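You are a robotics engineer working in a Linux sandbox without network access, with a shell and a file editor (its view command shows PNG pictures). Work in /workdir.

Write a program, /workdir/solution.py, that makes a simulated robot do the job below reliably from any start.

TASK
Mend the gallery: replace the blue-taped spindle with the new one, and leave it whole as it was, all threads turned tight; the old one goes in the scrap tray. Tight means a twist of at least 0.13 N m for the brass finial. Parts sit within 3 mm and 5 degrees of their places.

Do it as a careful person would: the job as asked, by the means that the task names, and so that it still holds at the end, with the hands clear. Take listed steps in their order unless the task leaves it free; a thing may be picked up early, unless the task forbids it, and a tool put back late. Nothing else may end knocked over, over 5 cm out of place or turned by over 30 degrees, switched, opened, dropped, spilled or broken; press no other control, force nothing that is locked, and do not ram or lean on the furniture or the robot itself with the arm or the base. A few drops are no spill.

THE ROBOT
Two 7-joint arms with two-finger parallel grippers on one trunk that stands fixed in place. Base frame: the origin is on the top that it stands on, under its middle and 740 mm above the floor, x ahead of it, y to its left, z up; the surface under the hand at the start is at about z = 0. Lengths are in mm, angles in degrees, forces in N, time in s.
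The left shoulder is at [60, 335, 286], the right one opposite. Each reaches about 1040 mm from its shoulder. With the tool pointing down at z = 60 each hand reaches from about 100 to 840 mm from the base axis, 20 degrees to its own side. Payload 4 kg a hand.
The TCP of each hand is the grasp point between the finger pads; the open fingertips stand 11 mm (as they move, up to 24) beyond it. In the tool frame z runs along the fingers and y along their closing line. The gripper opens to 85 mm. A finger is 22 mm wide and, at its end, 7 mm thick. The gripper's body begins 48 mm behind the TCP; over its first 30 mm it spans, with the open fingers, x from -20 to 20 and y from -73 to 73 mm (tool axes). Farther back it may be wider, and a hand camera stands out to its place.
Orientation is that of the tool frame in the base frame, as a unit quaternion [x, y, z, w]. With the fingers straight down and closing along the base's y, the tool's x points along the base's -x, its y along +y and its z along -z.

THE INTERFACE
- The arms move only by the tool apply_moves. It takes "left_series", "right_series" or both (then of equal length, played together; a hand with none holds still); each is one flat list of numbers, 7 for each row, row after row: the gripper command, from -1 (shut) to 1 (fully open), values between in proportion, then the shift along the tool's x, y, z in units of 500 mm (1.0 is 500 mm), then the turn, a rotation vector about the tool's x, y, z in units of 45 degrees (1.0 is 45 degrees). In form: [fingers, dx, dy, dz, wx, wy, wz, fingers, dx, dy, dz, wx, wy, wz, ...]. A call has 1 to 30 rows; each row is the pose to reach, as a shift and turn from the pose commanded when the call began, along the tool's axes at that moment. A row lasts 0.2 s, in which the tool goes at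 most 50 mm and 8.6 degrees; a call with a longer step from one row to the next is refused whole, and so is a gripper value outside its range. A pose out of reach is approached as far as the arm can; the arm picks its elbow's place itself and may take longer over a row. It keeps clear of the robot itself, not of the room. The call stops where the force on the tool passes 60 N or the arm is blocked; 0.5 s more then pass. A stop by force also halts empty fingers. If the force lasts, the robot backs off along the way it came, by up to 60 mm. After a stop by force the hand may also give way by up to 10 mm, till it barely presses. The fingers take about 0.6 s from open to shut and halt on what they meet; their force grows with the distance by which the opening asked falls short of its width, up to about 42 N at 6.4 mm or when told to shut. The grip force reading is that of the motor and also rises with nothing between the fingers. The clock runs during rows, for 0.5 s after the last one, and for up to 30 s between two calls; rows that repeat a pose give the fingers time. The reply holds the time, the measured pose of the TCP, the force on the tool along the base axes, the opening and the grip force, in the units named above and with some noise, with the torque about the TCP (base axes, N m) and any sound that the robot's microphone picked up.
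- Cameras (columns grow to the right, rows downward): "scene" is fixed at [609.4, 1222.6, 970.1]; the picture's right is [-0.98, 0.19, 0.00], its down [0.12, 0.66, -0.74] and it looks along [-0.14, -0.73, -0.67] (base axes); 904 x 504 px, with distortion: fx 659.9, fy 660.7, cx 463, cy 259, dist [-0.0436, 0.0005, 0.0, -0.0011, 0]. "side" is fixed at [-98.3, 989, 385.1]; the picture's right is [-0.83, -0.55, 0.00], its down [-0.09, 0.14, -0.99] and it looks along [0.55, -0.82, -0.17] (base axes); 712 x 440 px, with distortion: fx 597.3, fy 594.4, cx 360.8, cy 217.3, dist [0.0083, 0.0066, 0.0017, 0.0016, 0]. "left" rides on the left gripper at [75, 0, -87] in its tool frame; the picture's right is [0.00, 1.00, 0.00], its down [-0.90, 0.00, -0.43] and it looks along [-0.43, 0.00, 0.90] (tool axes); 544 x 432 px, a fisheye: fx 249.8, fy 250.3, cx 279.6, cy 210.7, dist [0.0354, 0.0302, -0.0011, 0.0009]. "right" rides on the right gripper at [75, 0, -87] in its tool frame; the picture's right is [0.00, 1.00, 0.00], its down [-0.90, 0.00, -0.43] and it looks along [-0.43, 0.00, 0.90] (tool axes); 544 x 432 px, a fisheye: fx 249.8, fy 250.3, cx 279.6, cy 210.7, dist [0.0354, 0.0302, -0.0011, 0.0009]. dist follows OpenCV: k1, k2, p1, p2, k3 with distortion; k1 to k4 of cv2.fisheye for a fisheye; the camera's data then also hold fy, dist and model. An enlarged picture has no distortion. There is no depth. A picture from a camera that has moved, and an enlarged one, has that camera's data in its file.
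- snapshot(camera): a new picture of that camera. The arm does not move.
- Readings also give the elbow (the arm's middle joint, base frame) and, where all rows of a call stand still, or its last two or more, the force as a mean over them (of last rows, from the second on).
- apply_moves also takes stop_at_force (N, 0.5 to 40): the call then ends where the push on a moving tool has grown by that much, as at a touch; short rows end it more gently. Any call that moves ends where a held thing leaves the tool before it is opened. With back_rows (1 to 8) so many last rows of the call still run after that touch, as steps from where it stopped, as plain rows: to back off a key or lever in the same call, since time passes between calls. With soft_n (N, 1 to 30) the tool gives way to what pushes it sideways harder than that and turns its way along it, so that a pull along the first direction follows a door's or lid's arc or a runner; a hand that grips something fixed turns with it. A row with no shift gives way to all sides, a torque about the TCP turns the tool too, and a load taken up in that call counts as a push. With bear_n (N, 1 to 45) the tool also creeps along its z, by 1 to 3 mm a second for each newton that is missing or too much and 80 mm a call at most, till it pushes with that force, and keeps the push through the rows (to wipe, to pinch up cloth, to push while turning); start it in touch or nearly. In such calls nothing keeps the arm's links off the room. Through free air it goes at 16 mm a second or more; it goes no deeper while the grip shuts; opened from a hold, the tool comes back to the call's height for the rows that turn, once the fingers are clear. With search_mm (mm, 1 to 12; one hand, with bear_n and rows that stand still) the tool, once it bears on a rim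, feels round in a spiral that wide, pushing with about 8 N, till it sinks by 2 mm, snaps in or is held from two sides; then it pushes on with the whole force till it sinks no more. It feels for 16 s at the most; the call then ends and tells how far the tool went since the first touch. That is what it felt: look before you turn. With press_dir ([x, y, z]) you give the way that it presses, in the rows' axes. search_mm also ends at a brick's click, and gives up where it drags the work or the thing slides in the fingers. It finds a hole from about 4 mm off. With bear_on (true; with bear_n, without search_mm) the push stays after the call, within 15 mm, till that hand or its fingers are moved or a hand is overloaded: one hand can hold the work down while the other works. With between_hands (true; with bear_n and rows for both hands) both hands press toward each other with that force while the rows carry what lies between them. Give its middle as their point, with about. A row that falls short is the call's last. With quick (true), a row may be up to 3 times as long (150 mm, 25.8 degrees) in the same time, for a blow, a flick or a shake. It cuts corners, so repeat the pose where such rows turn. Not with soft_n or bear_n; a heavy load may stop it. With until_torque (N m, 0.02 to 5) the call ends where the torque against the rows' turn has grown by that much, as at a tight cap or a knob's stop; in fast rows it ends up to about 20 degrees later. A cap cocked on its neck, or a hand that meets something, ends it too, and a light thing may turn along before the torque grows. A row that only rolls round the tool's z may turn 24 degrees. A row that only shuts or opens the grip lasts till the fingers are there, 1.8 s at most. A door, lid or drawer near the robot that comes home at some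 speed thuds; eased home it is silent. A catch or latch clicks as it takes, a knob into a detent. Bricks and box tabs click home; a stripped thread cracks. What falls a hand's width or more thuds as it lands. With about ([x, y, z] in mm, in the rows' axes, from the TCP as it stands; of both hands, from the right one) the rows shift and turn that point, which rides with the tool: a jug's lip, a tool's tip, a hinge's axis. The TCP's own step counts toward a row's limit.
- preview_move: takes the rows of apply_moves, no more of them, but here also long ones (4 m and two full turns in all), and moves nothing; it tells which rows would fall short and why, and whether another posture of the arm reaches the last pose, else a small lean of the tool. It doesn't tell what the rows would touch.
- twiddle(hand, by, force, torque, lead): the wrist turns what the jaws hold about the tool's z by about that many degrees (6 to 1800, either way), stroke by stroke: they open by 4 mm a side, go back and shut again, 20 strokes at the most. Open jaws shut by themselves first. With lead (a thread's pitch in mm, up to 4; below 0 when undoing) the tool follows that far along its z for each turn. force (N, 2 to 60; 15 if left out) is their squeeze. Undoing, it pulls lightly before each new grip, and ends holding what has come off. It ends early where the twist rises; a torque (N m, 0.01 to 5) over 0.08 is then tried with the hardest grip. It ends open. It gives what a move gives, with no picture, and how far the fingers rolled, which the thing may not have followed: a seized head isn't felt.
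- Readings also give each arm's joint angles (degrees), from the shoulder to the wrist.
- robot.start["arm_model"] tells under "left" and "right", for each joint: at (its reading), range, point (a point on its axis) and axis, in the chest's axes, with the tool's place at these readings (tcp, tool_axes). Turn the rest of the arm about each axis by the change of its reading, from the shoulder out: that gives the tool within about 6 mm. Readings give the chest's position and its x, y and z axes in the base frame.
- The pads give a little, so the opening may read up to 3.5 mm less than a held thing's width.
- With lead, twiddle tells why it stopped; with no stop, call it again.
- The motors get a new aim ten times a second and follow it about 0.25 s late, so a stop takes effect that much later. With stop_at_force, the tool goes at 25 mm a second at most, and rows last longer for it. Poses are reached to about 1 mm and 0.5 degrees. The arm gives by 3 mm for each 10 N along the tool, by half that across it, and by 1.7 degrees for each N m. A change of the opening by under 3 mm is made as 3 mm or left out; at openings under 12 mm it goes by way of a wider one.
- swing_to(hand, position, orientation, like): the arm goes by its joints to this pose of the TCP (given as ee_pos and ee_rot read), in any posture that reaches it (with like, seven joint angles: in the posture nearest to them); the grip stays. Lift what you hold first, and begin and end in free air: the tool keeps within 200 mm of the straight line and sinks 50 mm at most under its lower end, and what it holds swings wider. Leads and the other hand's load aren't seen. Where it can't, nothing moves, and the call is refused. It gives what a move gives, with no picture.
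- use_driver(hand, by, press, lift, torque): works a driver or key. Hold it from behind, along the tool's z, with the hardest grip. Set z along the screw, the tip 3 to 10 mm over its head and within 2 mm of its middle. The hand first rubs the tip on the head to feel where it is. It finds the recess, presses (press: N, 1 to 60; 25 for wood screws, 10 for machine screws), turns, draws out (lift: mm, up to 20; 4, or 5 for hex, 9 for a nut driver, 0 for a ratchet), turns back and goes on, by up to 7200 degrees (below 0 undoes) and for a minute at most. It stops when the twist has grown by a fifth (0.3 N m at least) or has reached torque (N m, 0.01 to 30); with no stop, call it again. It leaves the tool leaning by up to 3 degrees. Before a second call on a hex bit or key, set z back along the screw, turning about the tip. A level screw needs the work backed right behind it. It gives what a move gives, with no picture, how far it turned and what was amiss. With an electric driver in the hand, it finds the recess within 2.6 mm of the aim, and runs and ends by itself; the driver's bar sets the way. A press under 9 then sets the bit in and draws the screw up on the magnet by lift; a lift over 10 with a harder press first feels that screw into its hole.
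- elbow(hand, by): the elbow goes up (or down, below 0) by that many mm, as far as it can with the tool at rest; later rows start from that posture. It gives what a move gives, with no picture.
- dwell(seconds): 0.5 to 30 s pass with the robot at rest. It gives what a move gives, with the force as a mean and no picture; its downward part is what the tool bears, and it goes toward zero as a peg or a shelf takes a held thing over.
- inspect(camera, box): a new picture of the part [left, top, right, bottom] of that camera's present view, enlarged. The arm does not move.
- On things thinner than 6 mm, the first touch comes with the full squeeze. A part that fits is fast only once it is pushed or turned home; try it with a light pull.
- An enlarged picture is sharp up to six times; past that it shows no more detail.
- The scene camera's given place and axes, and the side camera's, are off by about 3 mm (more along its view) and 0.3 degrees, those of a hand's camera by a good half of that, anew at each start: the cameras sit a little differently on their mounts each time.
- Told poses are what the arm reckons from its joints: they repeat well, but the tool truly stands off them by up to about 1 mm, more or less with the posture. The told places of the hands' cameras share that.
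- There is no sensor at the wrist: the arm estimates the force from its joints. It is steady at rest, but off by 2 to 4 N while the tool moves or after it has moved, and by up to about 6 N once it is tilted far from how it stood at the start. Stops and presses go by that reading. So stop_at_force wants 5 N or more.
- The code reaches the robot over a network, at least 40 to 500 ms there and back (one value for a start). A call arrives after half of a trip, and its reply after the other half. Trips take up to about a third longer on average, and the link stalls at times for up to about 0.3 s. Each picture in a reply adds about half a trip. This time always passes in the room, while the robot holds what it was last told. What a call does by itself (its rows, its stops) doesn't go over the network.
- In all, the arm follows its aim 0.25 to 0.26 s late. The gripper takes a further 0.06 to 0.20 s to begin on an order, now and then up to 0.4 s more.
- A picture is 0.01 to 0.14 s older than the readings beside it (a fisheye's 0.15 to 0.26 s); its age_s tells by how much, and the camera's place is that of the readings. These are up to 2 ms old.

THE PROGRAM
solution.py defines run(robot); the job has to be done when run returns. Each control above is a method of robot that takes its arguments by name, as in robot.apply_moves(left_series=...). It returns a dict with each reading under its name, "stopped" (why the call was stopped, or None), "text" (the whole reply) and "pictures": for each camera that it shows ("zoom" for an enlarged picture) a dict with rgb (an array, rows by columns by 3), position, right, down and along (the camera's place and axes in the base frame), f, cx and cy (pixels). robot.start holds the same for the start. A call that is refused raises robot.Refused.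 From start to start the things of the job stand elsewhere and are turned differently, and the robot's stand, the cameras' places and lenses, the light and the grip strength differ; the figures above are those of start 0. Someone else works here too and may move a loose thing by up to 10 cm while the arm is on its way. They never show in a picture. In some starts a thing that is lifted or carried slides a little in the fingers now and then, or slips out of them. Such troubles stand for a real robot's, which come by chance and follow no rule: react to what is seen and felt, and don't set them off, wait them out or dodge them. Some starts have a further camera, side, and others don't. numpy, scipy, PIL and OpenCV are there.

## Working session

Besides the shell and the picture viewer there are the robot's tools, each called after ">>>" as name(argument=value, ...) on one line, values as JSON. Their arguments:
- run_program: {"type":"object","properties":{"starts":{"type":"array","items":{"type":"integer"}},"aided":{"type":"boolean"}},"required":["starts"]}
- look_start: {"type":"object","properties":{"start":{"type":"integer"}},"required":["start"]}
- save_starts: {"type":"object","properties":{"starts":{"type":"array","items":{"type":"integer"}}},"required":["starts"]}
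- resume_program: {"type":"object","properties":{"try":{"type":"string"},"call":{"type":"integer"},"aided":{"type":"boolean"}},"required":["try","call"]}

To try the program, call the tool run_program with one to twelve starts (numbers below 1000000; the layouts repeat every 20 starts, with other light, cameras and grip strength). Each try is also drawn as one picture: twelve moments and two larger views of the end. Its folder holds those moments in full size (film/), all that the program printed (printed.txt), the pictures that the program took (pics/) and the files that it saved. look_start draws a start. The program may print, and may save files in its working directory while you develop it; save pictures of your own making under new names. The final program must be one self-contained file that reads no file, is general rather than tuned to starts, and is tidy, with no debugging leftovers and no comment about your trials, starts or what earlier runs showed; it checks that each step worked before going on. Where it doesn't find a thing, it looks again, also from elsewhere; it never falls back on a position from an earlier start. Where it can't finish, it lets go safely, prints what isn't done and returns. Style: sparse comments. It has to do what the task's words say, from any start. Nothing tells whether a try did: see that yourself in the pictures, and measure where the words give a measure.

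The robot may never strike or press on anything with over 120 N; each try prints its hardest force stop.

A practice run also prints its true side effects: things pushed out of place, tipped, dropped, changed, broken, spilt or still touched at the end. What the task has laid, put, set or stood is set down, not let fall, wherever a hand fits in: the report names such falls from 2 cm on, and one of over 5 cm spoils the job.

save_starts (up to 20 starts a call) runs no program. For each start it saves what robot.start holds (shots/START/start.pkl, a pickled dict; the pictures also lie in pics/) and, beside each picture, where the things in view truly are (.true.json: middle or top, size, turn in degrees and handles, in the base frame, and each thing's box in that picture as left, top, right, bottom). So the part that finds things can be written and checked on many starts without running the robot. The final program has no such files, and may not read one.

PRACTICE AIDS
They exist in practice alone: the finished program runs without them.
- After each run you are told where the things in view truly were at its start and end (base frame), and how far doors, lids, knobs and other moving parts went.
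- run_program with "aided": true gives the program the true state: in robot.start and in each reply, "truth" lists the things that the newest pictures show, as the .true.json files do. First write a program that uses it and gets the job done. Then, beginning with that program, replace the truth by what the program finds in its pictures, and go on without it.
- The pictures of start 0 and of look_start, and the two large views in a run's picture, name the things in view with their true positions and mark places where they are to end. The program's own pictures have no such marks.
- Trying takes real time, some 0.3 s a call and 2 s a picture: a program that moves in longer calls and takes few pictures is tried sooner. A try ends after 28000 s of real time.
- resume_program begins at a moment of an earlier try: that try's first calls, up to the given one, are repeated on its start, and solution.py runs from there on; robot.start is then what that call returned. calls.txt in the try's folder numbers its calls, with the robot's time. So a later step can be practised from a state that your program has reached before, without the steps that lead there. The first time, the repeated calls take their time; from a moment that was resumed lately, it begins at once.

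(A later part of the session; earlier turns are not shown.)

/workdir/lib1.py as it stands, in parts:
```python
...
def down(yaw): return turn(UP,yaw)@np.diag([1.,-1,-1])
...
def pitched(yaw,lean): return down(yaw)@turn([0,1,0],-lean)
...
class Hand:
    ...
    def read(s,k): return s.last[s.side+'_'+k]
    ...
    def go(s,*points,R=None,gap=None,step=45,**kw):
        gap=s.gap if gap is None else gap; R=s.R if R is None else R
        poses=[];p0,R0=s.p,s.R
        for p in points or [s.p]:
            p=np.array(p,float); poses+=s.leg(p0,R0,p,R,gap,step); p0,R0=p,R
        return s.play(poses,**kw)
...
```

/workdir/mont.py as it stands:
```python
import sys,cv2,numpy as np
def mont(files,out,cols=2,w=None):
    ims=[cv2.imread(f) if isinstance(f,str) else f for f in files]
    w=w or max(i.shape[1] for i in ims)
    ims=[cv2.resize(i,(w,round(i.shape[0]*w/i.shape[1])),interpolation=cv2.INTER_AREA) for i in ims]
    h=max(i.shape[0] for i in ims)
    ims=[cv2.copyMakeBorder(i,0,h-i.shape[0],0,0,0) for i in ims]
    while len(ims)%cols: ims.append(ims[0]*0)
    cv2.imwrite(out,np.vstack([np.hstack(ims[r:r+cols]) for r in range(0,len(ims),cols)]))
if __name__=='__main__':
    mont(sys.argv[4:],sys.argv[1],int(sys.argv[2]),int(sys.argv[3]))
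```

>>> run_program(starts=[1,2,5,9,14,17], aided=true)

```text
start 1: the program ran to its end; ended at 32 s after 25 calls; force stops 0; side effects: gallery spindle is still touched; picture: runs/014_start1/film.png
truly, at the start (base frame, mm): spindle middle [416.0, 290.0, 76.0], turned -180.0 degrees; spindle middle [372.0, 290.0, 76.0], turned -180.0 degrees; spindle middle [483.0, 214.0, 67.0], turned -159.0 degrees; spindle middle [284.0, 290.0, 76.0], turned -180.0 degrees; top rail middle [350.0, 290.0, 128.0], turned 180.0 degrees; brass finial middle [462.0, 290.0, 155.0], turned -180.0 degrees; brass finial middle [238.0, 290.0, 155.0], turned -180.0 degrees; blue-taped spindle middle [328.0, 290.0, 76.0], turned -180.0 degrees; scrap tray top [666.0, 295.0, 4.0], turned 177.0 degrees; broad diamond middle [375.0, -22.0, 10.0], turned -86.0 degrees; broad diamond middle [280.0, 25.0, 10.0], turned -96.0 degrees; broad diamond middle [470.0, 25.0, 10.0], turned -83.0 degrees; broad diamond middle [280.0, -70.0, 10.0], turned -82.0 degrees; broad diamond middle [470.0, -70.0, 10.0], turned -99.0 degrees; spindle block middle [483.0, 214.0, 11.0], turned -159.0 degrees; gallery base middle [350.0, 290.0, 77.0], turned -180.0 degrees
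truly, at the end (base frame, mm): spindle middle [416.0, 290.0, 76.0], turned -180.0 degrees; spindle middle [372.0, 290.0, 76.0], turned -180.0 degrees; spindle middle [484.0, 215.0, 94.0], turned -160.0 degrees; spindle middle [284.0, 290.0, 76.0], turned -180.0 degrees; top rail middle [350.0, 290.0, 128.0], turned 180.0 degrees; brass finial middle [462.0, 290.0, 155.0], turned -180.0 degrees; brass finial middle [238.0, 290.0, 155.0], turned -180.0 degrees; blue-taped spindle middle [328.0, 290.0, 76.0], turned -180.0 degrees; scrap tray top [666.0, 295.0, 4.0], turned 177.0 degrees; spindle block middle [483.0, 214.0, 11.0], turned -159.0 degrees; gallery base middle [350.0, 290.0, 77.0], turned -180.0 degrees; broad diamond middle [470.0, 25.0, 10.0], turned -83.0 degrees; scrap tray middle [666.0, 295.0, 18.0], turned 177.0 degrees; broad diamond middle [375.0, -22.0, 10.0], turned -86.0 degrees; broad diamond middle [280.0, 25.0, 10.0], turned -96.0 degrees; broad diamond middle [470.0, -70.0, 10.0], turned -99.0 degrees
right t 3.1 [340.3, -299.4, 380.0] yaw 135.0 z [-0.1  0.1] F [0.6, 0.9, 0.8] Mz 0.03 w 85.0 0.1 [ 24  -5  17  98   1  87 127] 
[483. 214.]
[483. 214.]
[483. 214.]
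new t 22.9 [483.7, 214.1, 113.0] yaw 90.0 z [-0.1 -0.1] F [-1.0, 1.5, 1.4] Mz -0.04 w 14.4 42.6 [ 28  32  19 105 -14  46 -92] 
up t 25.2 [483.3, 213.8, 161.0] yaw 90.0 z [ 0.  -0.2] F [-0.3, -1.7, -0.7] Mz -0.1 w 14.4 42.7 [ 30  27  21 101 -12  53 -94] 
[{'name': 'spindle', 'centre': [483.0, 214.0, 115.0], 'size': [16.0, 16.0, 106.0], 'yaw': -159.0, 'tilt': 0, 'foot_top_z': [62.0, 167.0]}]
carried t 28.4 [350.0, 179.7, 150.0] yaw 90.0 z [-0.1 -0.1] F [0.2, 0.6, -0.2] Mz 0.12 w 14.4 42.5 [  40   16   16  122   -6   43 -110] 
[{'name': 'spindle', 'centre': [350.0, 180.0, 104.0], 'size': [16.0, 16.0, 106.0], 'yaw': -159.0, 'tilt': 0, 'foot_top_z': [51.0, 157.0]}]
back t 31.6 [484.6, 214.4, 139.7] yaw 90.0 z [ 0.  -0.2] F [-0.3, -1.3, -0.8] Mz -0.07 w 14.4 43.4 [ 29  29  21 103 -13  50 -93] 
[{'name': 'spindle', 'centre': [484.0, 215.0, 94.0], 'size': [16.0, 16.0, 106.0], 'yaw': -160.0, 'tilt': 0, 'foot_top_z': [41.0, 146.0]}]

start 2: the program ran to its end; ended at 33 s after 25 calls; force stops 0; side effects: gallery spindle is still touched; picture: runs/014_start2/film.png
truly, at the start (base frame, mm): spindle middle [366.0, 440.0, 76.0], turned -180.0 degrees; spindle middle [322.0, 440.0, 76.0], turned -180.0 degrees; spindle middle [399.0, 353.0, 67.0], turned 148.0 degrees; spindle middle [234.0, 440.0, 76.0], turned -180.0 degrees; top rail middle [300.0, 440.0, 128.0], turned 180.0 degrees; brass finial middle [412.0, 440.0, 155.0], turned -180.0 degrees; brass finial middle [188.0, 440.0, 155.0], turned -180.0 degrees; blue-taped spindle middle [278.0, 440.0, 76.0], turned -180.0 degrees; scrap tray top [619.0, 380.0, 4.0], turned -176.0 degrees; parquetry leaflet middle [589.0, 60.0, 133.0], turned -90.0 degrees; broad diamond middle [420.0, 80.0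, 10.0], turned -99.0 degrees; broad diamond middle [325.0, 128.0, 10.0], turned -86.0 degrees; broad diamond middle [230.0, 80.0, 10.0], turned -82.0 degrees; ten-sided frame middle [285.0, -100.0, 12.0], turned -90.0 degrees; broad diamond middle [420.0, 175.0, 10.0], turned -83.0 degrees; gallery base middle [300.0, 440.0, 77.0], turned -180.0 degrees
truly, at the end (base frame, mm): spindle middle [366.0, 440.0, 76.0], turned -180.0 degrees; spindle middle [322.0, 440.0, 76.0], turned -180.0 degrees; spindle middle [400.0, 353.0, 93.0], turned 148.0 degrees; spindle middle [234.0, 440.0, 76.0], turned -180.0 degrees; top rail middle [300.0, 440.0, 128.0], turned 180.0 degrees; brass finial middle [412.0, 440.0, 155.0], turned -180.0 degrees; brass finial middle [188.0, 440.0, 155.0], turned -180.0 degrees; blue-taped spindle middle [278.0, 440.0, 76.0], turned -180.0 degrees; scrap tray top [619.0, 380.0, 4.0], turned -176.0 degrees; spindle block middle [399.0, 353.0, 11.0], turned 148.0 degrees; gallery base middle [300.0, 440.0, 77.0], turned -180.0 degrees; broad diamond middle [420.0, 175.0, 10.0], turned -83.0 degrees; scrap tray middle [619.0, 380.0, 18.0], turned -176.0 degrees; broad diamond middle [325.0, 128.0, 10.0], turned -86.0 degrees; broad diamond middle [230.0, 175.0, 10.0], turned -96.0 degrees; broad diamond middle [420.0, 80.0, 10.0], turned -99.0 degrees
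right t 3.0 [340.5, -299.5, 380.0] yaw 135.2 z [-0.1  0. ] F [-0.7, 0.9, -1.2] Mz -0.06 w 85.3 0.0 [ 24  -5  17  98   1  87 127] 
[399. 353.]
[399. 353.]
[399. 353.]
new t 24.5 [398.6, 352.9, 113.5] yaw 89.8 z [-0.2 -0.1] F [0.1, -0.2, -1.3] Mz 0.13 w 14.5 25.4 [ 14  22  24 123 -15  38 -70] 
up t 27.1 [399.4, 353.2, 160.2] yaw 90.0 z [-0.1 -0.1] F [-0.2, 0.0, -1.7] Mz 0.03 w 14.5 24.9 [ 17  17  27 119 -10  46 -74] 
[{'name': 'spindle', 'centre': [400.0, 353.0, 114.0], 'size': [16.0, 16.0, 106.0], 'yaw': 148.0, 'tilt': 0, 'foot_top_z': [61.0, 167.0]}]
carried t 30.1 [299.8, 329.8, 149.9] yaw 89.8 z [-0.1 -0.1] F [-1.2, -0.3, -0.5] Mz 0.03 w 14.5 24.5 [ 21   6  24 136  -4  39 -85] 
[{'name': 'spindle', 'centre': [300.0, 330.0, 103.0], 'size': [16.0, 16.0, 106.0], 'yaw': 148.0, 'tilt': 0, 'foot_top_z': [50.0, 156.0]}]
back t 33.3 [399.1, 353.6, 140.3] yaw 90.0 z [-0.1 -0.1] F [-0.8, -0.1, -1.3] Mz 0.09 w 14.5 24.8 [ 17  19  27 121 -13  43 -72] 
[{'name': 'spindle', 'centre': [400.0, 353.0, 93.0], 'size': [16.0, 16.0, 106.0], 'yaw': 148.0, 'tilt': 0, 'foot_top_z': [41.0, 146.0]}]

start 5: the program ran to its end; ended at 36 s after 25 calls; force stops 0; side effects: gallery spindle is still touched; picture: runs/014_start5/film.png
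truly, at the start (base frame, mm): spindle middle [366.0, 290.0, 76.0], turned -180.0 degrees; spindle middle [322.0, 290.0, 76.0], turned -180.0 degrees; spindle middle [511.0, 226.0, 67.0], turned 168.0 degrees; spindle middle [234.0, 290.0, 76.0], turned -180.0 degrees; top rail middle [300.0, 290.0, 128.0], turned 180.0 degrees; brass finial middle [412.0, 290.0, 155.0], turned -180.0 degrees; brass finial middle [188.0, 290.0, 155.0], turned -180.0 degrees; blue-taped spindle middle [278.0, 290.0, 76.0], turned -180.0 degrees; scrap tray top [621.0, 266.0, 4.0], turned -178.0 degrees; gallery base middle [300.0, 290.0, 77.0], turned -180.0 degrees; broad diamond middle [420.0, 25.0, 10.0], turned -83.0 degrees; broad diamond middle [325.0, -22.0, 10.0], turned -86.0 degrees; broad diamond middle [420.0, -70.0, 10.0], turned -99.0 degrees; parquetry leaflet middle [589.0, -90.0, 133.0], turned -90.0 degrees; broad diamond middle [230.0, 25.0, 10.0], turned -96.0 degrees; spindle block middle [511.0, 226.0, 11.0], turned 168.0 degrees
truly, at the end (base frame, mm): spindle middle [366.0, 290.0, 76.0], turned -180.0 degrees; spindle middle [322.0, 290.0, 76.0], turned -180.0 degrees; spindle middle [511.0, 226.0, 92.0], turned 165.0 degrees; spindle middle [234.0, 290.0, 76.0], turned -180.0 degrees; top rail middle [300.0, 290.0, 128.0], turned 180.0 degrees; brass finial middle [412.0, 290.0, 155.0], turned -180.0 degrees; brass finial middle [188.0, 290.0, 155.0], turned -180.0 degrees; blue-taped spindle middle [278.0, 290.0, 76.0], turned -180.0 degrees; scrap tray top [621.0, 266.0, 4.0], turned -178.0 degrees; spindle block middle [512.0, 226.0, 11.0], turned 168.0 degrees; scrap tray middle [621.0, 266.0, 18.0], turned -178.0 degrees; gallery base middle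 [300.0, 290.0, 77.0], turned -180.0 degrees; broad diamond middle [420.0, 25.0, 10.0], turned -83.0 degrees; parquetry leaflet middle [589.0, -90.0, 133.0], turned -90.0 degrees; broad diamond middle [420.0, -70.0, 10.0], turned -99.0 degrees; broad diamond middle [325.0, -22.0, 10.0], turned -86.0 degrees
right t 2.5 [339.5, -300.0, 379.7] yaw 134.8 z [0.2 0.2] F [-1.0, 1.4, 0.7] Mz 0.02 w 85.3 0.0 [ 28  -6  20  98   2  87 127] 
[511. 226.]
[511. 226.]
[511. 226.]
new t 25.0 [510.9, 225.8, 113.2] yaw 89.8 z [-0.2  0. ] F [-0.9, 0.0, 1.9] Mz 0.03 w 14.3 44.7 [   1   35  -18   99   14   48 -115] 
up t 27.7 [510.8, 225.6, 160.1] yaw 89.8 z [-0.2 -0.1] F [-1.7, -0.6, -0.8] Mz -0.07 w 14.3 44.6 [   0   31  -19   95   12   56 -113] 
[{'name': 'spindle', 'centre': [512.0, 225.0, 114.0], 'size': [16.0, 16.0, 106.0], 'yaw': 168.0, 'tilt': 1, 'foot_top_z': [61.0, 167.0]}]
carried t 31.5 [299.4, 180.2, 149.7] yaw 89.8 z [-0.2  0. ] F [-0.1, -0.1, 1.1] Mz 0.04 w 13.9 44.9 [   9   13  -26  128    8   41 -131] 
[{'name': 'spindle', 'centre': [300.0, 180.0, 102.0], 'size': [16.0, 16.0, 106.0], 'yaw': 165.0, 'tilt': 0, 'foot_top_z': [49.0, 154.0]}]
back t 35.6 [511.6, 226.0, 140.0] yaw 89.8 z [ 0.2 -0. ] F [0.6, 0.1, 0.2] Mz -0.09 w 13.9 44.8 [   0   33  -20   97   13   52 -115] 
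[{'name': 'spindle', 'centre': [511.0, 226.0, 92.0], 'size': [16.0, 16.0, 106.0], 'yaw': 165.0, 'tilt': 0, 'foot_top_z': [39.0, 145.0]}]

start 9: the program ran to its end; ended at 31 s after 25 calls; force stops 0; side effects: gallery spindle is still touched; picture: runs/014_start9/film.png
truly, at the start (base frame, mm): spindle middle [366.0, 340.0, 76.0], turned -180.0 degrees; spindle middle [322.0, 340.0, 76.0], turned -180.0 degrees; spindle middle [401.0, 253.0, 67.0], turned 152.0 degrees; spindle middle [234.0, 340.0, 76.0], turned -180.0 degrees; top rail middle [300.0, 340.0, 128.0], turned 180.0 degrees; brass finial middle [412.0, 340.0, 155.0], turned -180.0 degrees; brass finial middle [188.0, 340.0, 155.0], turned -180.0 degrees; blue-taped spindle middle [278.0, 340.0, 76.0], turned -180.0 degrees; scrap tray top [626.0, 312.0, 4.0], turned -178.0 degrees; broad diamond middle [325.0, 28.0, 10.0], turned -86.0 degrees; broad diamond middle [420.0, -20.0, 10.0], turned -99.0 degrees; parquetry leaflet middle [589.0, -40.0, 133.0], turned -90.0 degrees; broad diamond middle [420.0, 75.0, 10.0], turned -83.0 degrees; broad diamond middle [230.0, -20.0, 10.0], turned -82.0 degrees; broad diamond middle [230.0, 75.0, 10.0], turned -96.0 degrees; spindle block middle [401.0, 253.0, 11.0], turned 152.0 degrees
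truly, at the end (base frame, mm): spindle middle [366.0, 340.0, 76.0], turned -180.0 degrees; spindle middle [322.0, 340.0, 76.0], turned -180.0 degrees; spindle middle [402.0, 253.0, 94.0], turned 152.0 degrees; spindle middle [234.0, 340.0, 76.0], turned -180.0 degrees; top rail middle [300.0, 340.0, 128.0], turned 180.0 degrees; brass finial middle [412.0, 340.0, 155.0], turned -180.0 degrees; brass finial middle [188.0, 340.0, 155.0], turned -180.0 degrees; blue-taped spindle middle [278.0, 340.0, 76.0], turned -180.0 degrees; scrap tray top [626.0, 312.0, 4.0], turned -178.0 degrees; spindle block middle [401.0, 253.0, 11.0], turned 152.0 degrees; gallery base middle [300.0, 340.0, 77.0], turned -180.0 degrees; broad diamond middle [420.0, 75.0, 10.0], turned -83.0 degrees; scrap tray middle [626.0, 312.0, 18.0], turned -178.0 degrees; broad diamond middle [325.0, 28.0, 10.0], turned -86.0 degrees; broad diamond middle [230.0, 75.0, 10.0], turned -96.0 degrees; broad diamond middle [420.0, -20.0, 10.0], turned -99.0 degrees
right t 2.4 [339.6, -300.9, 379.5] yaw 135.1 z [0.  0.1] F [-1.0, 1.5, 0.1] Mz 0.16 w 85.1 0.0 [ 24  -5  17  98   2  87 127] 
[401. 253.]
[401. 253.]
[401. 253.]
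new t 22.1 [400.9, 252.9, 112.9] yaw 90.1 z [-0.2  0.2] F [1.3, 0.6, 2.3] Mz -0.25 w 14.7 43.6 [ 27  23  19 121 -12  38 -90] 
up t 24.5 [401.1, 252.9, 160.6] yaw 90.1 z [-0.1  0.1] F [-0.2, 0.9, 0.5] Mz -0.28 w 14.7 43.6 [ 29  17  21 117  -8  47 -94] 
[{'name': 'spindle', 'centre': [401.0, 253.0, 114.0], 'size': [16.0, 16.0, 106.0], 'yaw': 152.0, 'tilt': 1, 'foot_top_z': [61.0, 167.0]}]
carried t 27.5 [299.8, 229.9, 150.7] yaw 90.1 z [-0.2  0.1] F [0.5, 0.2, -0.1] Mz 0.15 w 14.7 43.8 [  35    8   14  132   -3   40 -109] 
[{'name': 'spindle', 'centre': [300.0, 230.0, 104.0], 'size': [16.0, 16.0, 106.0], 'yaw': 152.0, 'tilt': 0, 'foot_top_z': [52.0, 157.0]}]
back t 30.6 [401.9, 253.6, 140.5] yaw 90.1 z [0. 0.] F [1.6, 0.0, 0.3] Mz 0.07 w 14.7 43.8 [ 29  20  22 119 -10  43 -91] 
[{'name': 'spindle', 'centre': [402.0, 254.0, 94.0], 'size': [16.0, 16.0, 106.0], 'yaw': 152.0, 'tilt': 1, 'foot_top_z': [41.0, 147.0]}]

start 14: the program ran to its end; ended at 39 s after 25 calls; force stops 0; side effects: gallery spindle is still touched; picture: runs/014_start14/film.png
truly, at the start (base frame, mm): spindle middle [366.0, 290.0, 76.0], turned -180.0 degrees; spindle middle [322.0, 290.0, 76.0], turned -180.0 degrees; spindle middle [496.0, 355.0, 67.0], turned -175.0 degrees; spindle middle [234.0, 290.0, 76.0], turned -180.0 degrees; top rail middle [300.0, 290.0, 128.0], turned 180.0 degrees; brass finial middle [412.0, 290.0, 155.0], turned -180.0 degrees; brass finial middle [188.0, 290.0, 155.0], turned -180.0 degrees; blue-taped spindle middle [278.0, 290.0, 76.0], turned -180.0 degrees; scrap tray top [619.0, 238.0, 4.0], turned -175.0 degrees; broad diamond middle [420.0, 25.0, 10.0], turned -83.0 degrees; broad diamond middle [325.0, -22.0, 10.0], turned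 -86.0 degrees; broad diamond middle [420.0, -70.0, 10.0], turned -99.0 degrees; parquetry leaflet middle [589.0, -90.0, 133.0], turned -90.0 degrees; broad diamond middle [230.0, 25.0, 10.0], turned -96.0 degrees; spindle block middle [496.0, 355.0, 11.0], turned -175.0 degrees; broad diamond middle [230.0, -70.0, 10.0], turned -82.0 degrees
truly, at the end (base frame, mm): spindle middle [366.0, 290.0, 76.0], turned -180.0 degrees; spindle middle [322.0, 290.0, 76.0], turned -180.0 degrees; spindle middle [496.0, 355.0, 94.0], turned -175.0 degrees; spindle middle [234.0, 290.0, 76.0], turned -180.0 degrees; top rail middle [300.0, 290.0, 128.0], turned 180.0 degrees; brass finial middle [412.0, 290.0, 155.0], turned -180.0 degrees; brass finial middle [188.0, 290.0, 155.0], turned -180.0 degrees; blue-taped spindle middle [278.0, 290.0, 76.0], turned -180.0 degrees; scrap tray top [619.0, 238.0, 4.0], turned -175.0 degrees; spindle block middle [496.0, 355.0, 11.0], turned -175.0 degrees; scrap tray middle [619.0, 238.0, 18.0], turned -175.0 degrees; gallery base middle [300.0, 290.0, 77.0], turned -180.0 degrees; broad diamond middle [420.0, 25.0, 10.0], turned -83.0 degrees; ten-sided frame middle [285.0, -250.0, 12.0], turned -90.0 degrees; slim diamond middle [420.0, -430.0, 10.0], turned -99.0 degrees; slim diamond middle [325.0, -478.0, 10.0], turned -86.0 degrees
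right t 3.1 [340.4, -299.6, 379.8] yaw 135.1 z [-0.2  0.2] F [-1.7, 0.1, 0.6] Mz 0.37 w 85.2 0.0 [ 24  -5  16  98   1  87 127] 
[496. 355.]
[496. 355.]
[496. 355.]
new t 27.2 [496.2, 354.8, 112.9] yaw 90.0 z [-0.1 -0.1] F [0.4, 0.6, -0.2] Mz 0.03 w 14.4 31.6 [ 21  34  37 106 -26  49 -62] 
up t 30.0 [495.6, 355.3, 160.3] yaw 90.0 z [ 0.  -0.2] F [-0.3, 0.4, -0.3] Mz -0.12 w 14.4 31.9 [ 23  30  39 102 -22  56 -65] 
[{'name': 'spindle', 'centre': [496.0, 355.0, 114.0], 'size': [16.0, 16.0, 106.0], 'yaw': -175.0, 'tilt': 0, 'foot_top_z': [61.0, 167.0]}]
carried t 34.1 [298.9, 179.6, 150.3] yaw 90.0 z [-0.1 -0.1] F [0.1, 0.2, -0.9] Mz 0.07 w 14.4 32.2 [  57   11   30  130   -9   41 -112] 
[{'name': 'spindle', 'centre': [300.0, 180.0, 104.0], 'size': [16.0, 16.0, 106.0], 'yaw': -175.0, 'tilt': 0, 'foot_top_z': [51.0, 157.0]}]
back t 38.7 [495.7, 355.3, 139.6] yaw 90.1 z [ 0.  -0.2] F [0.2, 0.4, -0.9] Mz 0.17 w 14.4 32.0 [ 23  32  39 104 -25  53 -63] 
[{'name': 'spindle', 'centre': [495.0, 355.0, 94.0], 'size': [16.0, 16.0, 106.0], 'yaw': -175.0, 'tilt': 0, 'foot_top_z': [41.0, 147.0]}]

start 17: the program ran to its end; ended at 32 s after 25 calls; force stops 0; side effects: gallery spindle is still touched; picture: runs/014_start17/film.png
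truly, at the start (base frame, mm): spindle middle [416.0, 290.0, 76.0], turned -180.0 degrees; spindle middle [372.0, 290.0, 76.0], turned -180.0 degrees; spindle middle [465.0, 207.0, 67.0], turned 176.0 degrees; spindle middle [284.0, 290.0, 76.0], turned -180.0 degrees; top rail middle [350.0, 290.0, 128.0], turned 180.0 degrees; brass finial middle [462.0, 290.0, 155.0], turned -180.0 degrees; brass finial middle [238.0, 290.0, 155.0], turned -180.0 degrees; blue-taped spindle middle [328.0, 290.0, 76.0], turned -180.0 degrees; scrap tray top [662.0, 247.0, 4.0], turned 177.0 degrees; broad diamond middle [470.0, 25.0, 10.0], turned -83.0 degrees; spindle block middle [465.0, 207.0, 11.0], turned 176.0 degrees; broad diamond middle [375.0, -22.0, 10.0], turned -86.0 degrees; parquetry leaflet middle [639.0, -90.0, 133.0], turned -90.0 degrees; broad diamond middle [470.0, -70.0, 10.0], turned -99.0 degrees; broad diamond middle [280.0, 25.0, 10.0], turned -96.0 degrees; gallery base middle [350.0, 290.0, 77.0], turned -180.0 degrees
truly, at the end (base frame, mm): spindle middle [416.0, 290.0, 76.0], turned -180.0 degrees; spindle middle [372.0, 290.0, 76.0], turned -180.0 degrees; spindle middle [465.0, 208.0, 94.0], turned 176.0 degrees; spindle middle [284.0, 290.0, 76.0], turned -180.0 degrees; top rail middle [350.0, 290.0, 128.0], turned 180.0 degrees; brass finial middle [462.0, 290.0, 155.0], turned -180.0 degrees; brass finial middle [238.0, 290.0, 155.0], turned -180.0 degrees; blue-taped spindle middle [328.0, 290.0, 76.0], turned -180.0 degrees; scrap tray top [662.0, 247.0, 4.0], turned 177.0 degrees; spindle block middle [465.0, 207.0, 11.0], turned 176.0 degrees; gallery base middle [350.0, 290.0, 77.0], turned -180.0 degrees; broad diamond middle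 [470.0, 25.0, 10.0], turned -83.0 degrees; scrap tray middle [662.0, 247.0, 18.0], turned 177.0 degrees; broad diamond middle [375.0, -22.0, 10.0], turned -86.0 degrees; broad diamond middle [280.0, 25.0, 10.0], turned -96.0 degrees; broad diamond middle [470.0, -70.0, 10.0], turned -99.0 degrees
right t 2.8 [339.4, -300.2, 380.6] yaw 135.0 z [0.1 0.2] F [-1.3, 1.0, 0.5] Mz -0.09 w 85.2 0.0 [ 27  -5  19  98   2  87 127] 
[465. 207.]
[465. 207.]
[465. 207.]
new t 22.9 [465.3, 206.8, 113.3] yaw 90.2 z [-0.1  0.1] F [-0.5, -0.2, 1.1] Mz -0.15 w 14.4 31.6 [ 36  31  27 108 -19  46 -88] 
up t 25.4 [464.9, 207.4, 160.5] yaw 90.2 z [-0.1  0.1] F [0.1, 0.1, -0.2] Mz -0.09 w 14.4 31.1 [ 38  27  29 104 -16  53 -91] 
[{'name': 'spindle', 'centre': [465.0, 208.0, 114.0], 'size': [16.0, 16.0, 106.0], 'yaw': 176.0, 'tilt': 0, 'foot_top_z': [61.0, 167.0]}]
carried t 28.4 [349.6, 180.0, 150.7] yaw 90.2 z [-0.1  0.1] F [0.6, -1.0, 0.6] Mz 0.02 w 14.4 30.8 [  50   16   28  122  -11   44 -105] 
[{'name': 'spindle', 'centre': [350.0, 181.0, 104.0], 'size': [16.0, 16.0, 106.0], 'yaw': 176.0, 'tilt': 0, 'foot_top_z': [51.0, 157.0]}]
back t 31.5 [465.4, 207.5, 140.3] yaw 90.2 z [ 0.  -0.2] F [-0.7, 0.8, 0.8] Mz -0.05 w 14.4 30.4 [ 38  29  30 106 -18  50 -89] 
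[{'name': 'spindle', 'centre': [465.0, 208.0, 93.0], 'size': [16.0, 16.0, 106.0], 'yaw': 176.0, 'tilt': 0, 'foot_top_z': [41.0, 146.0]}]
```

```bash
cd /workdir; ls $(ls -d runs/* | tail -1)
```

```text
calls.txt
film
film.png
log.pkl
pics
printed.txt
solution.py
```

```bash
cd /workdir; python3 - <<'E'
import pickle,cv2,numpy as np
from mont import mont
ims=[]
for s in (2,5,14):
    L=pickle.load(open(f'runs/014_start{s}/log.pkl','rb'))
    if s==2:
        print([l['tag'] for l in L]); print(L[0]['keys']); print({k:v for k,v in L[9]['pic'].items() if k!='rgb'},L[9]['pic']['rgb'].shape);print({k:v for k,v in L[8]['pic'].items() if k!='rgb'})
    ims+=[L[i]['pic']['rgb'][...,::-1] for i in ({2:(0,1,2,3),5:(0,4,5,6),14:(0,7,8,9)}[s])]
mont(ims,'pics/m.png',4,480)
E
```

```text
['survey', 'cal', 'cal', 'cal', 'mid', 'new', 'new2', 'held', 'held', 'heldzoom', 'held']
['stopped', 'text', 'taken', 'truth', 'pictures']
{'position': array([300.7, 405.2, 236.7]), 'right': array([ 1.0e+00, -7.0e-04, -2.7e-03]), 'down': array([ 5.000e-04, -9.026e-01,  4.305e-01]), 'along': array([-0.0028, -0.4305, -0.9026]), 'f': 872.7, 'cx': 270.3, 'cy': 255.4, 'age_s': 0.202} (544, 544, 3)
{'position': array([300.7, 405.1, 236.7]), 'right': array([ 1.    , -0.0011, -0.0027]), 'down': array([ 3.000e-04, -9.027e-01,  4.305e-01]), 'along': array([-0.0029, -0.4305, -0.9027]), 'f': 249.8, 'cx': 279.6, 'cy': 210.7, 'fy': 250.3, 'dist': array([ 0.0354,  0.0302, -0.0011,  0.0009]), 'model': 'fisheye', 'age_s': 0.208}
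```

View /workdir/pics/m.png

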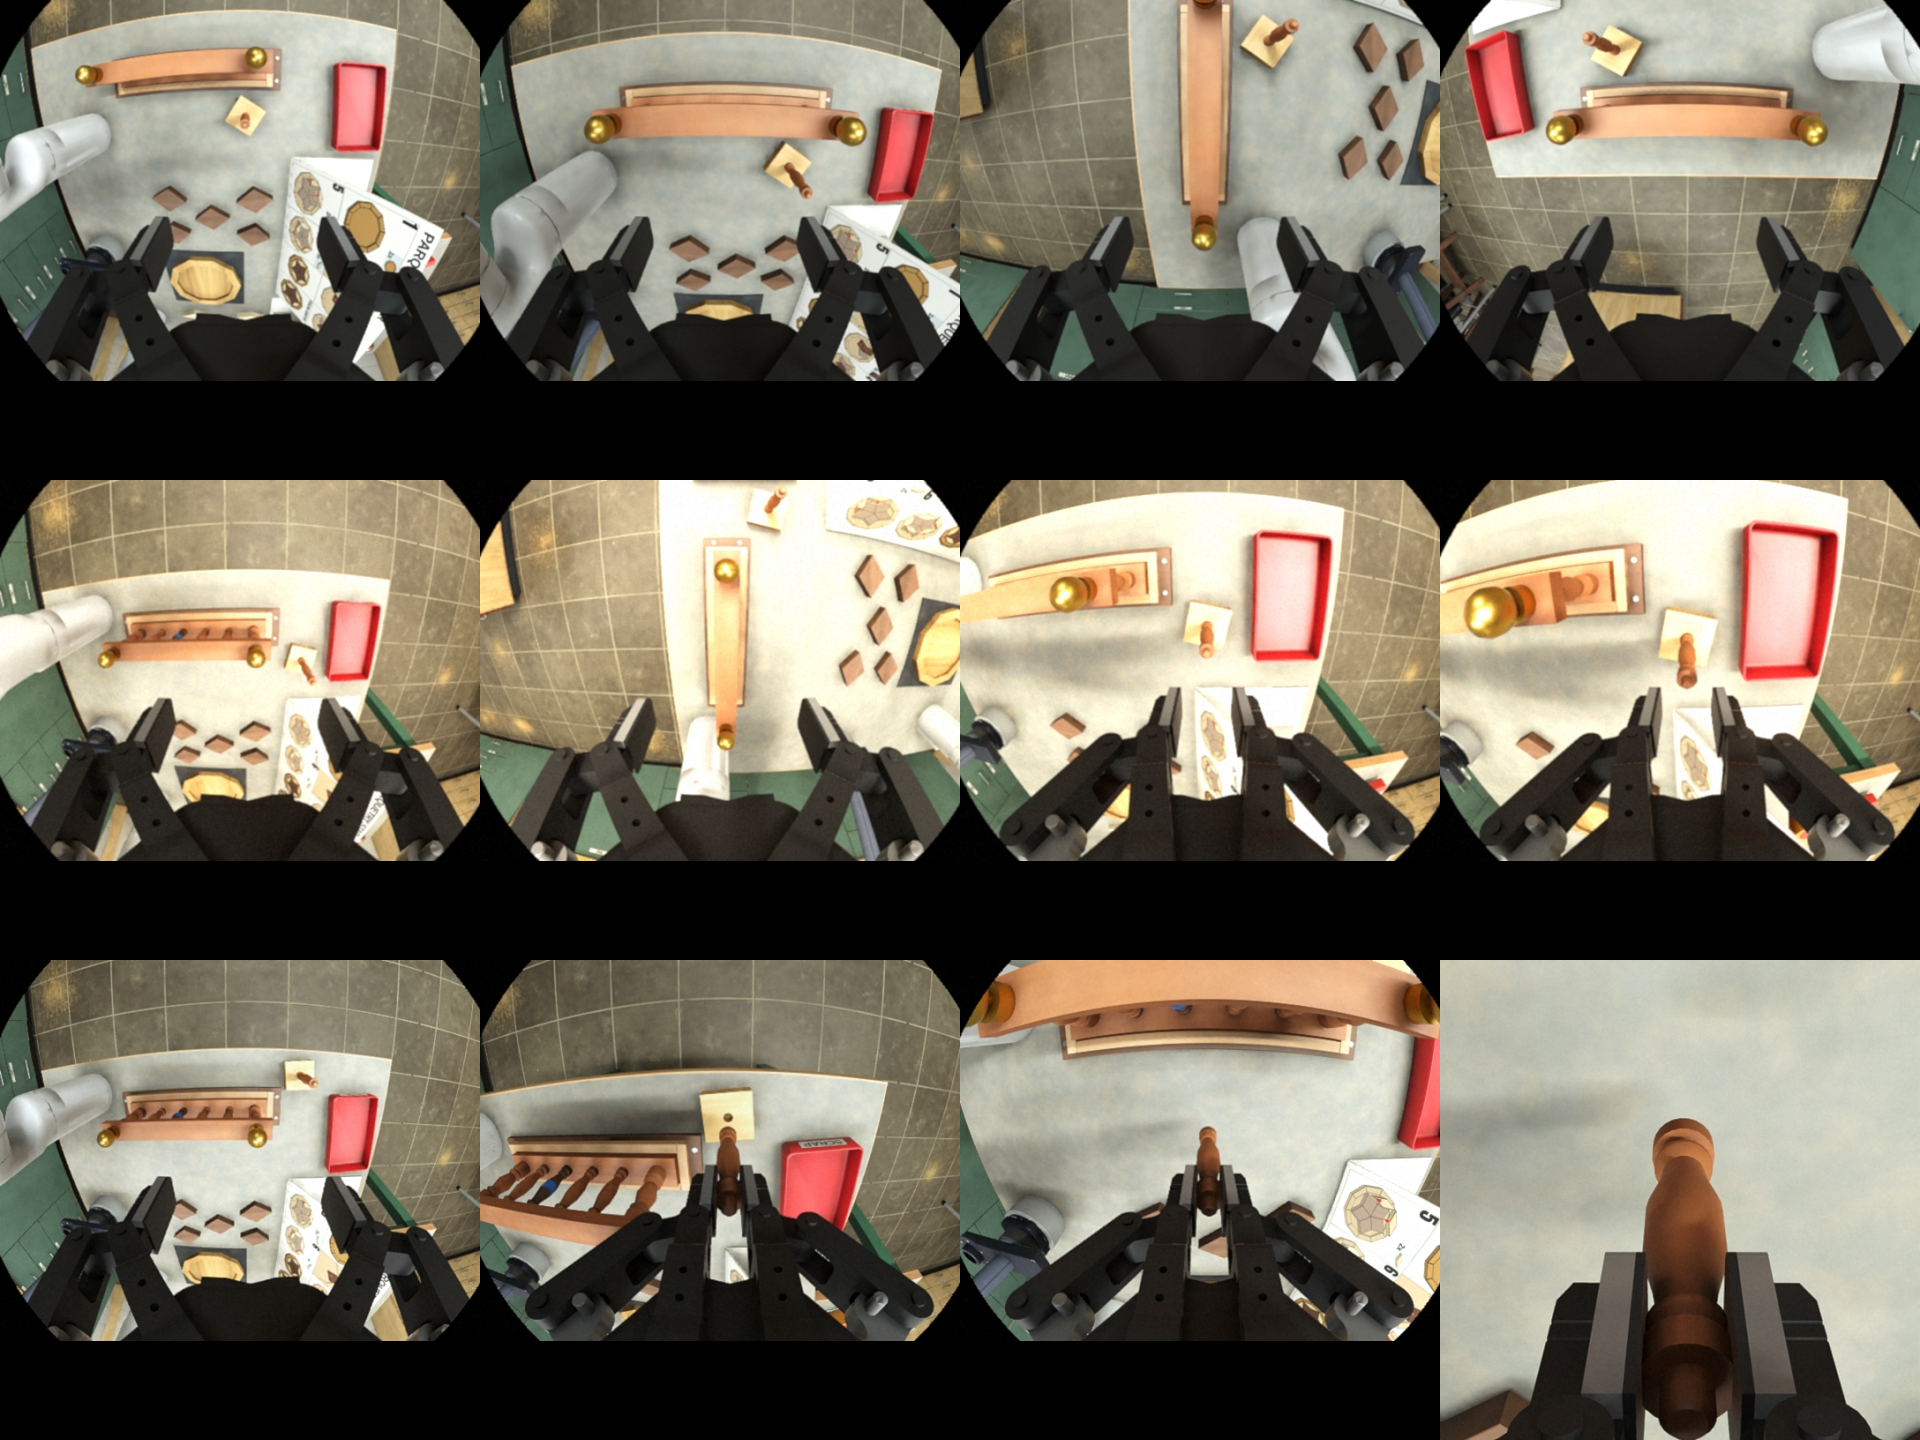

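```bash
cd /workdir; python3 - <<'E'
import pickle,cv2,numpy as np
from mont import mont
mont([cv2.imread(f'shots/{s}/pics/000_left.png')[:290,20:380] for s in range(20)],'pics/m.png',5,340)
E
cat > body.py <<'E'
import pickle
LOG=[]
def shot(H,tag,box=None):
    r=H.robot.snapshot(camera='left') if box is None else H.robot.inspect(camera='left',box=box)
    LOG.append(dict(tag=tag,pic=list(r['pictures'].values())[0],pos=H.pos,rot=H.rot,truth=r.get('truth'),q=H.read('joint angles'),w=H.width))
    return r
def run(robot):
    H=Hand(robot,'left')
    R=pitched(90,64.5)
    def cam(p): return np.array(p)-R@np.array([75,0,-87.])
    H.go([400,600,330],R=down(90)); H.go(cam([372,640,160]),R=R); 
    H.go(cam([372,640,76])); shot(H,'a'); shot(H,'spindle',[220,150,340,270])
    H.go(cam([462,640,155])); shot(H,'finial',[245,175,315,245]); shot(H,'post',[210,190,350,350])
    pickle.dump(LOG,open('log.pkl','wb'))
E
cat lib1.py body.py > solution.py
```

```text
(no output)
```

View /workdir/pics/m.png

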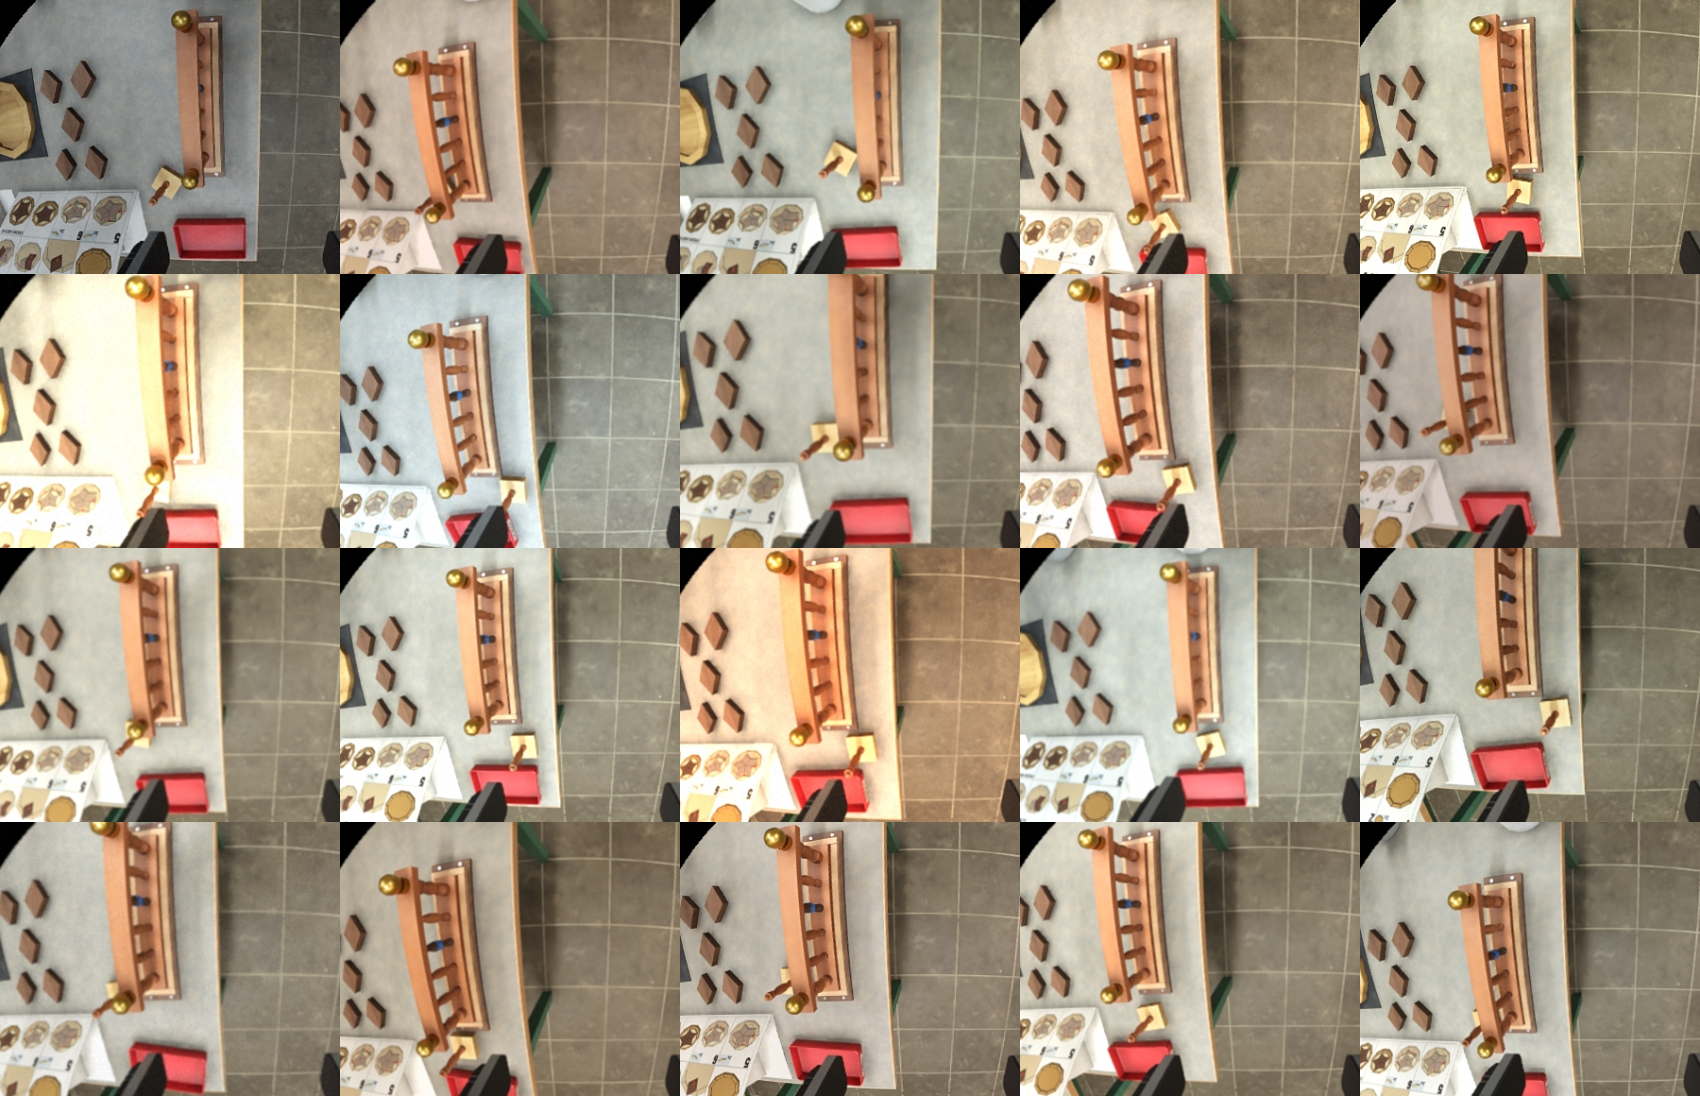

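>>> run_program(starts=[0])

```text
start 0: the program ran to its end; ended at 10 s after 8 calls; force stops 0; side effects: none; picture: runs/015_start0/film.png
truly, at the start (base frame, mm): spindle middle [416.0, 390.0, 76.0], turned -180.0 degrees; spindle middle [372.0, 390.0, 76.0], turned -180.0 degrees; spindle middle [522.0, 302.0, 67.0], turned 144.0 degrees; spindle middle [284.0, 390.0, 76.0], turned -180.0 degrees; top rail middle [350.0, 390.0, 128.0], turned 180.0 degrees; brass finial middle [462.0, 390.0, 155.0], turned -180.0 degrees; brass finial middle [238.0, 390.0, 155.0], turned -180.0 degrees; blue-taped spindle middle [328.0, 390.0, 76.0], turned -180.0 degrees; scrap tray top [668.0, 390.0, 4.0], turned -179.0 degrees; broad diamond middle [375.0, 78.0, 10.0], turned -86.0 degrees; broad diamond middle [470.0, 30.0, 10.0], turned -99.0 degrees; broad diamond middle [280.0, 30.0, 10.0], turned -82.0 degrees; broad diamond middle [470.0, 125.0, 10.0], turned -83.0 degrees; parquetry leaflet middle [639.0, 10.0, 133.0], turned -90.0 degrees; broad diamond middle [280.0, 125.0, 10.0], turned -96.0 degrees; ten-sided frame middle [335.0, -150.0, 12.0], turned -90.0 degrees
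truly, at the end (base frame, mm): spindle middle [416.0, 390.0, 76.0], turned -180.0 degrees; spindle middle [372.0, 390.0, 76.0], turned -180.0 degrees; spindle middle [522.0, 302.0, 67.0], turned 144.0 degrees; spindle middle [284.0, 390.0, 76.0], turned -180.0 degrees; top rail middle [350.0, 390.0, 128.0], turned 180.0 degrees; brass finial middle [462.0, 390.0, 155.0], turned -180.0 degrees; brass finial middle [238.0, 390.0, 155.0], turned -180.0 degrees; blue-taped spindle middle [328.0, 390.0, 76.0], turned -180.0 degrees; scrap tray top [668.0, 390.0, 4.0], turned -179.0 degrees; gallery base middle [350.0, 390.0, 77.0], turned -180.0 degrees; spindle block middle [522.0, 302.0, 11.0], turned 144.0 degrees; scrap tray middle [668.0, 390.0, 18.0], turned -179.0 degrees; broad diamond middle [375.0, 78.0, 10.0], turned -86.0 degrees; broad diamond middle [470.0, 30.0, 10.0], turned -99.0 degrees; broad diamond middle [280.0, 30.0, 10.0], turned -82.0 degrees; broad diamond middle [470.0, 125.0, 10.0], turned -83.0 degrees
```

```bash
cd /workdir; cat > cam0.py <<'E'
import numpy as np,cv2
def project(c,P):
    d=np.asarray(P,float)-c['position']; x,y,z=d@c['right'],d@c['down'],d@c['along']
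    if c.get('model')=='fisheye':
        r=np.hypot(x,y)+1e-9; t=np.arctan2(r,z); k=c['dist']; s=t*(1+k[0]*t**2+k[1]*t**4+k[2]*t**6+k[3]*t**8)/r
    else: s=1/z
    return np.stack([c['cx']+c['f']*x*s,c['cy']+c.get('fy',c['f'])*y*s],-1)
E
python3 - <<'E'
import pickle,cv2,numpy as np
from cam0 import *
L=pickle.load(open('runs/015_start0/log.pkl','rb'))
out=[]
for l,x0,hw,z0,z1,s in ((L[1],372,14,25,130,9),(L[2],462,17,130,180,18.9),(L[3],462,16,25,130,9)):
    xs=x0-np.arange(-hw*s,hw*s)/s; zs=z1-np.arange(945)/s
    X,Z=np.meshgrid(xs,zs); uv=project(l['pic'],np.stack([X,X*0+390,Z],-1)).astype('f4')
    im=cv2.remap(l['pic']['rgb'][...,::-1],uv[...,0],uv[...,1],cv2.INTER_CUBIC)
    im=np.clip(im*1.5,0,255).astype('u1')
    for z in range(z0,z1,5):
        v=int((z1-z)*s); cv2.line(im,(0,v),(25,v),(0,255,0),1); cv2.putText(im,str(z),(27,v+4),0,.4,(0,255,255),1)
    for x in range(-15,16,5):
        u=int((hw+x)*s); cv2.line(im,(u,0),(u,944),(255,255,0),1) if x==0 else cv2.line(im,(u,0),(u,20),(255,255,0),1)
    out.append(im)
cv2.imwrite('pics/m.png',np.hstack(out))
E
```

```text
(no output)
```

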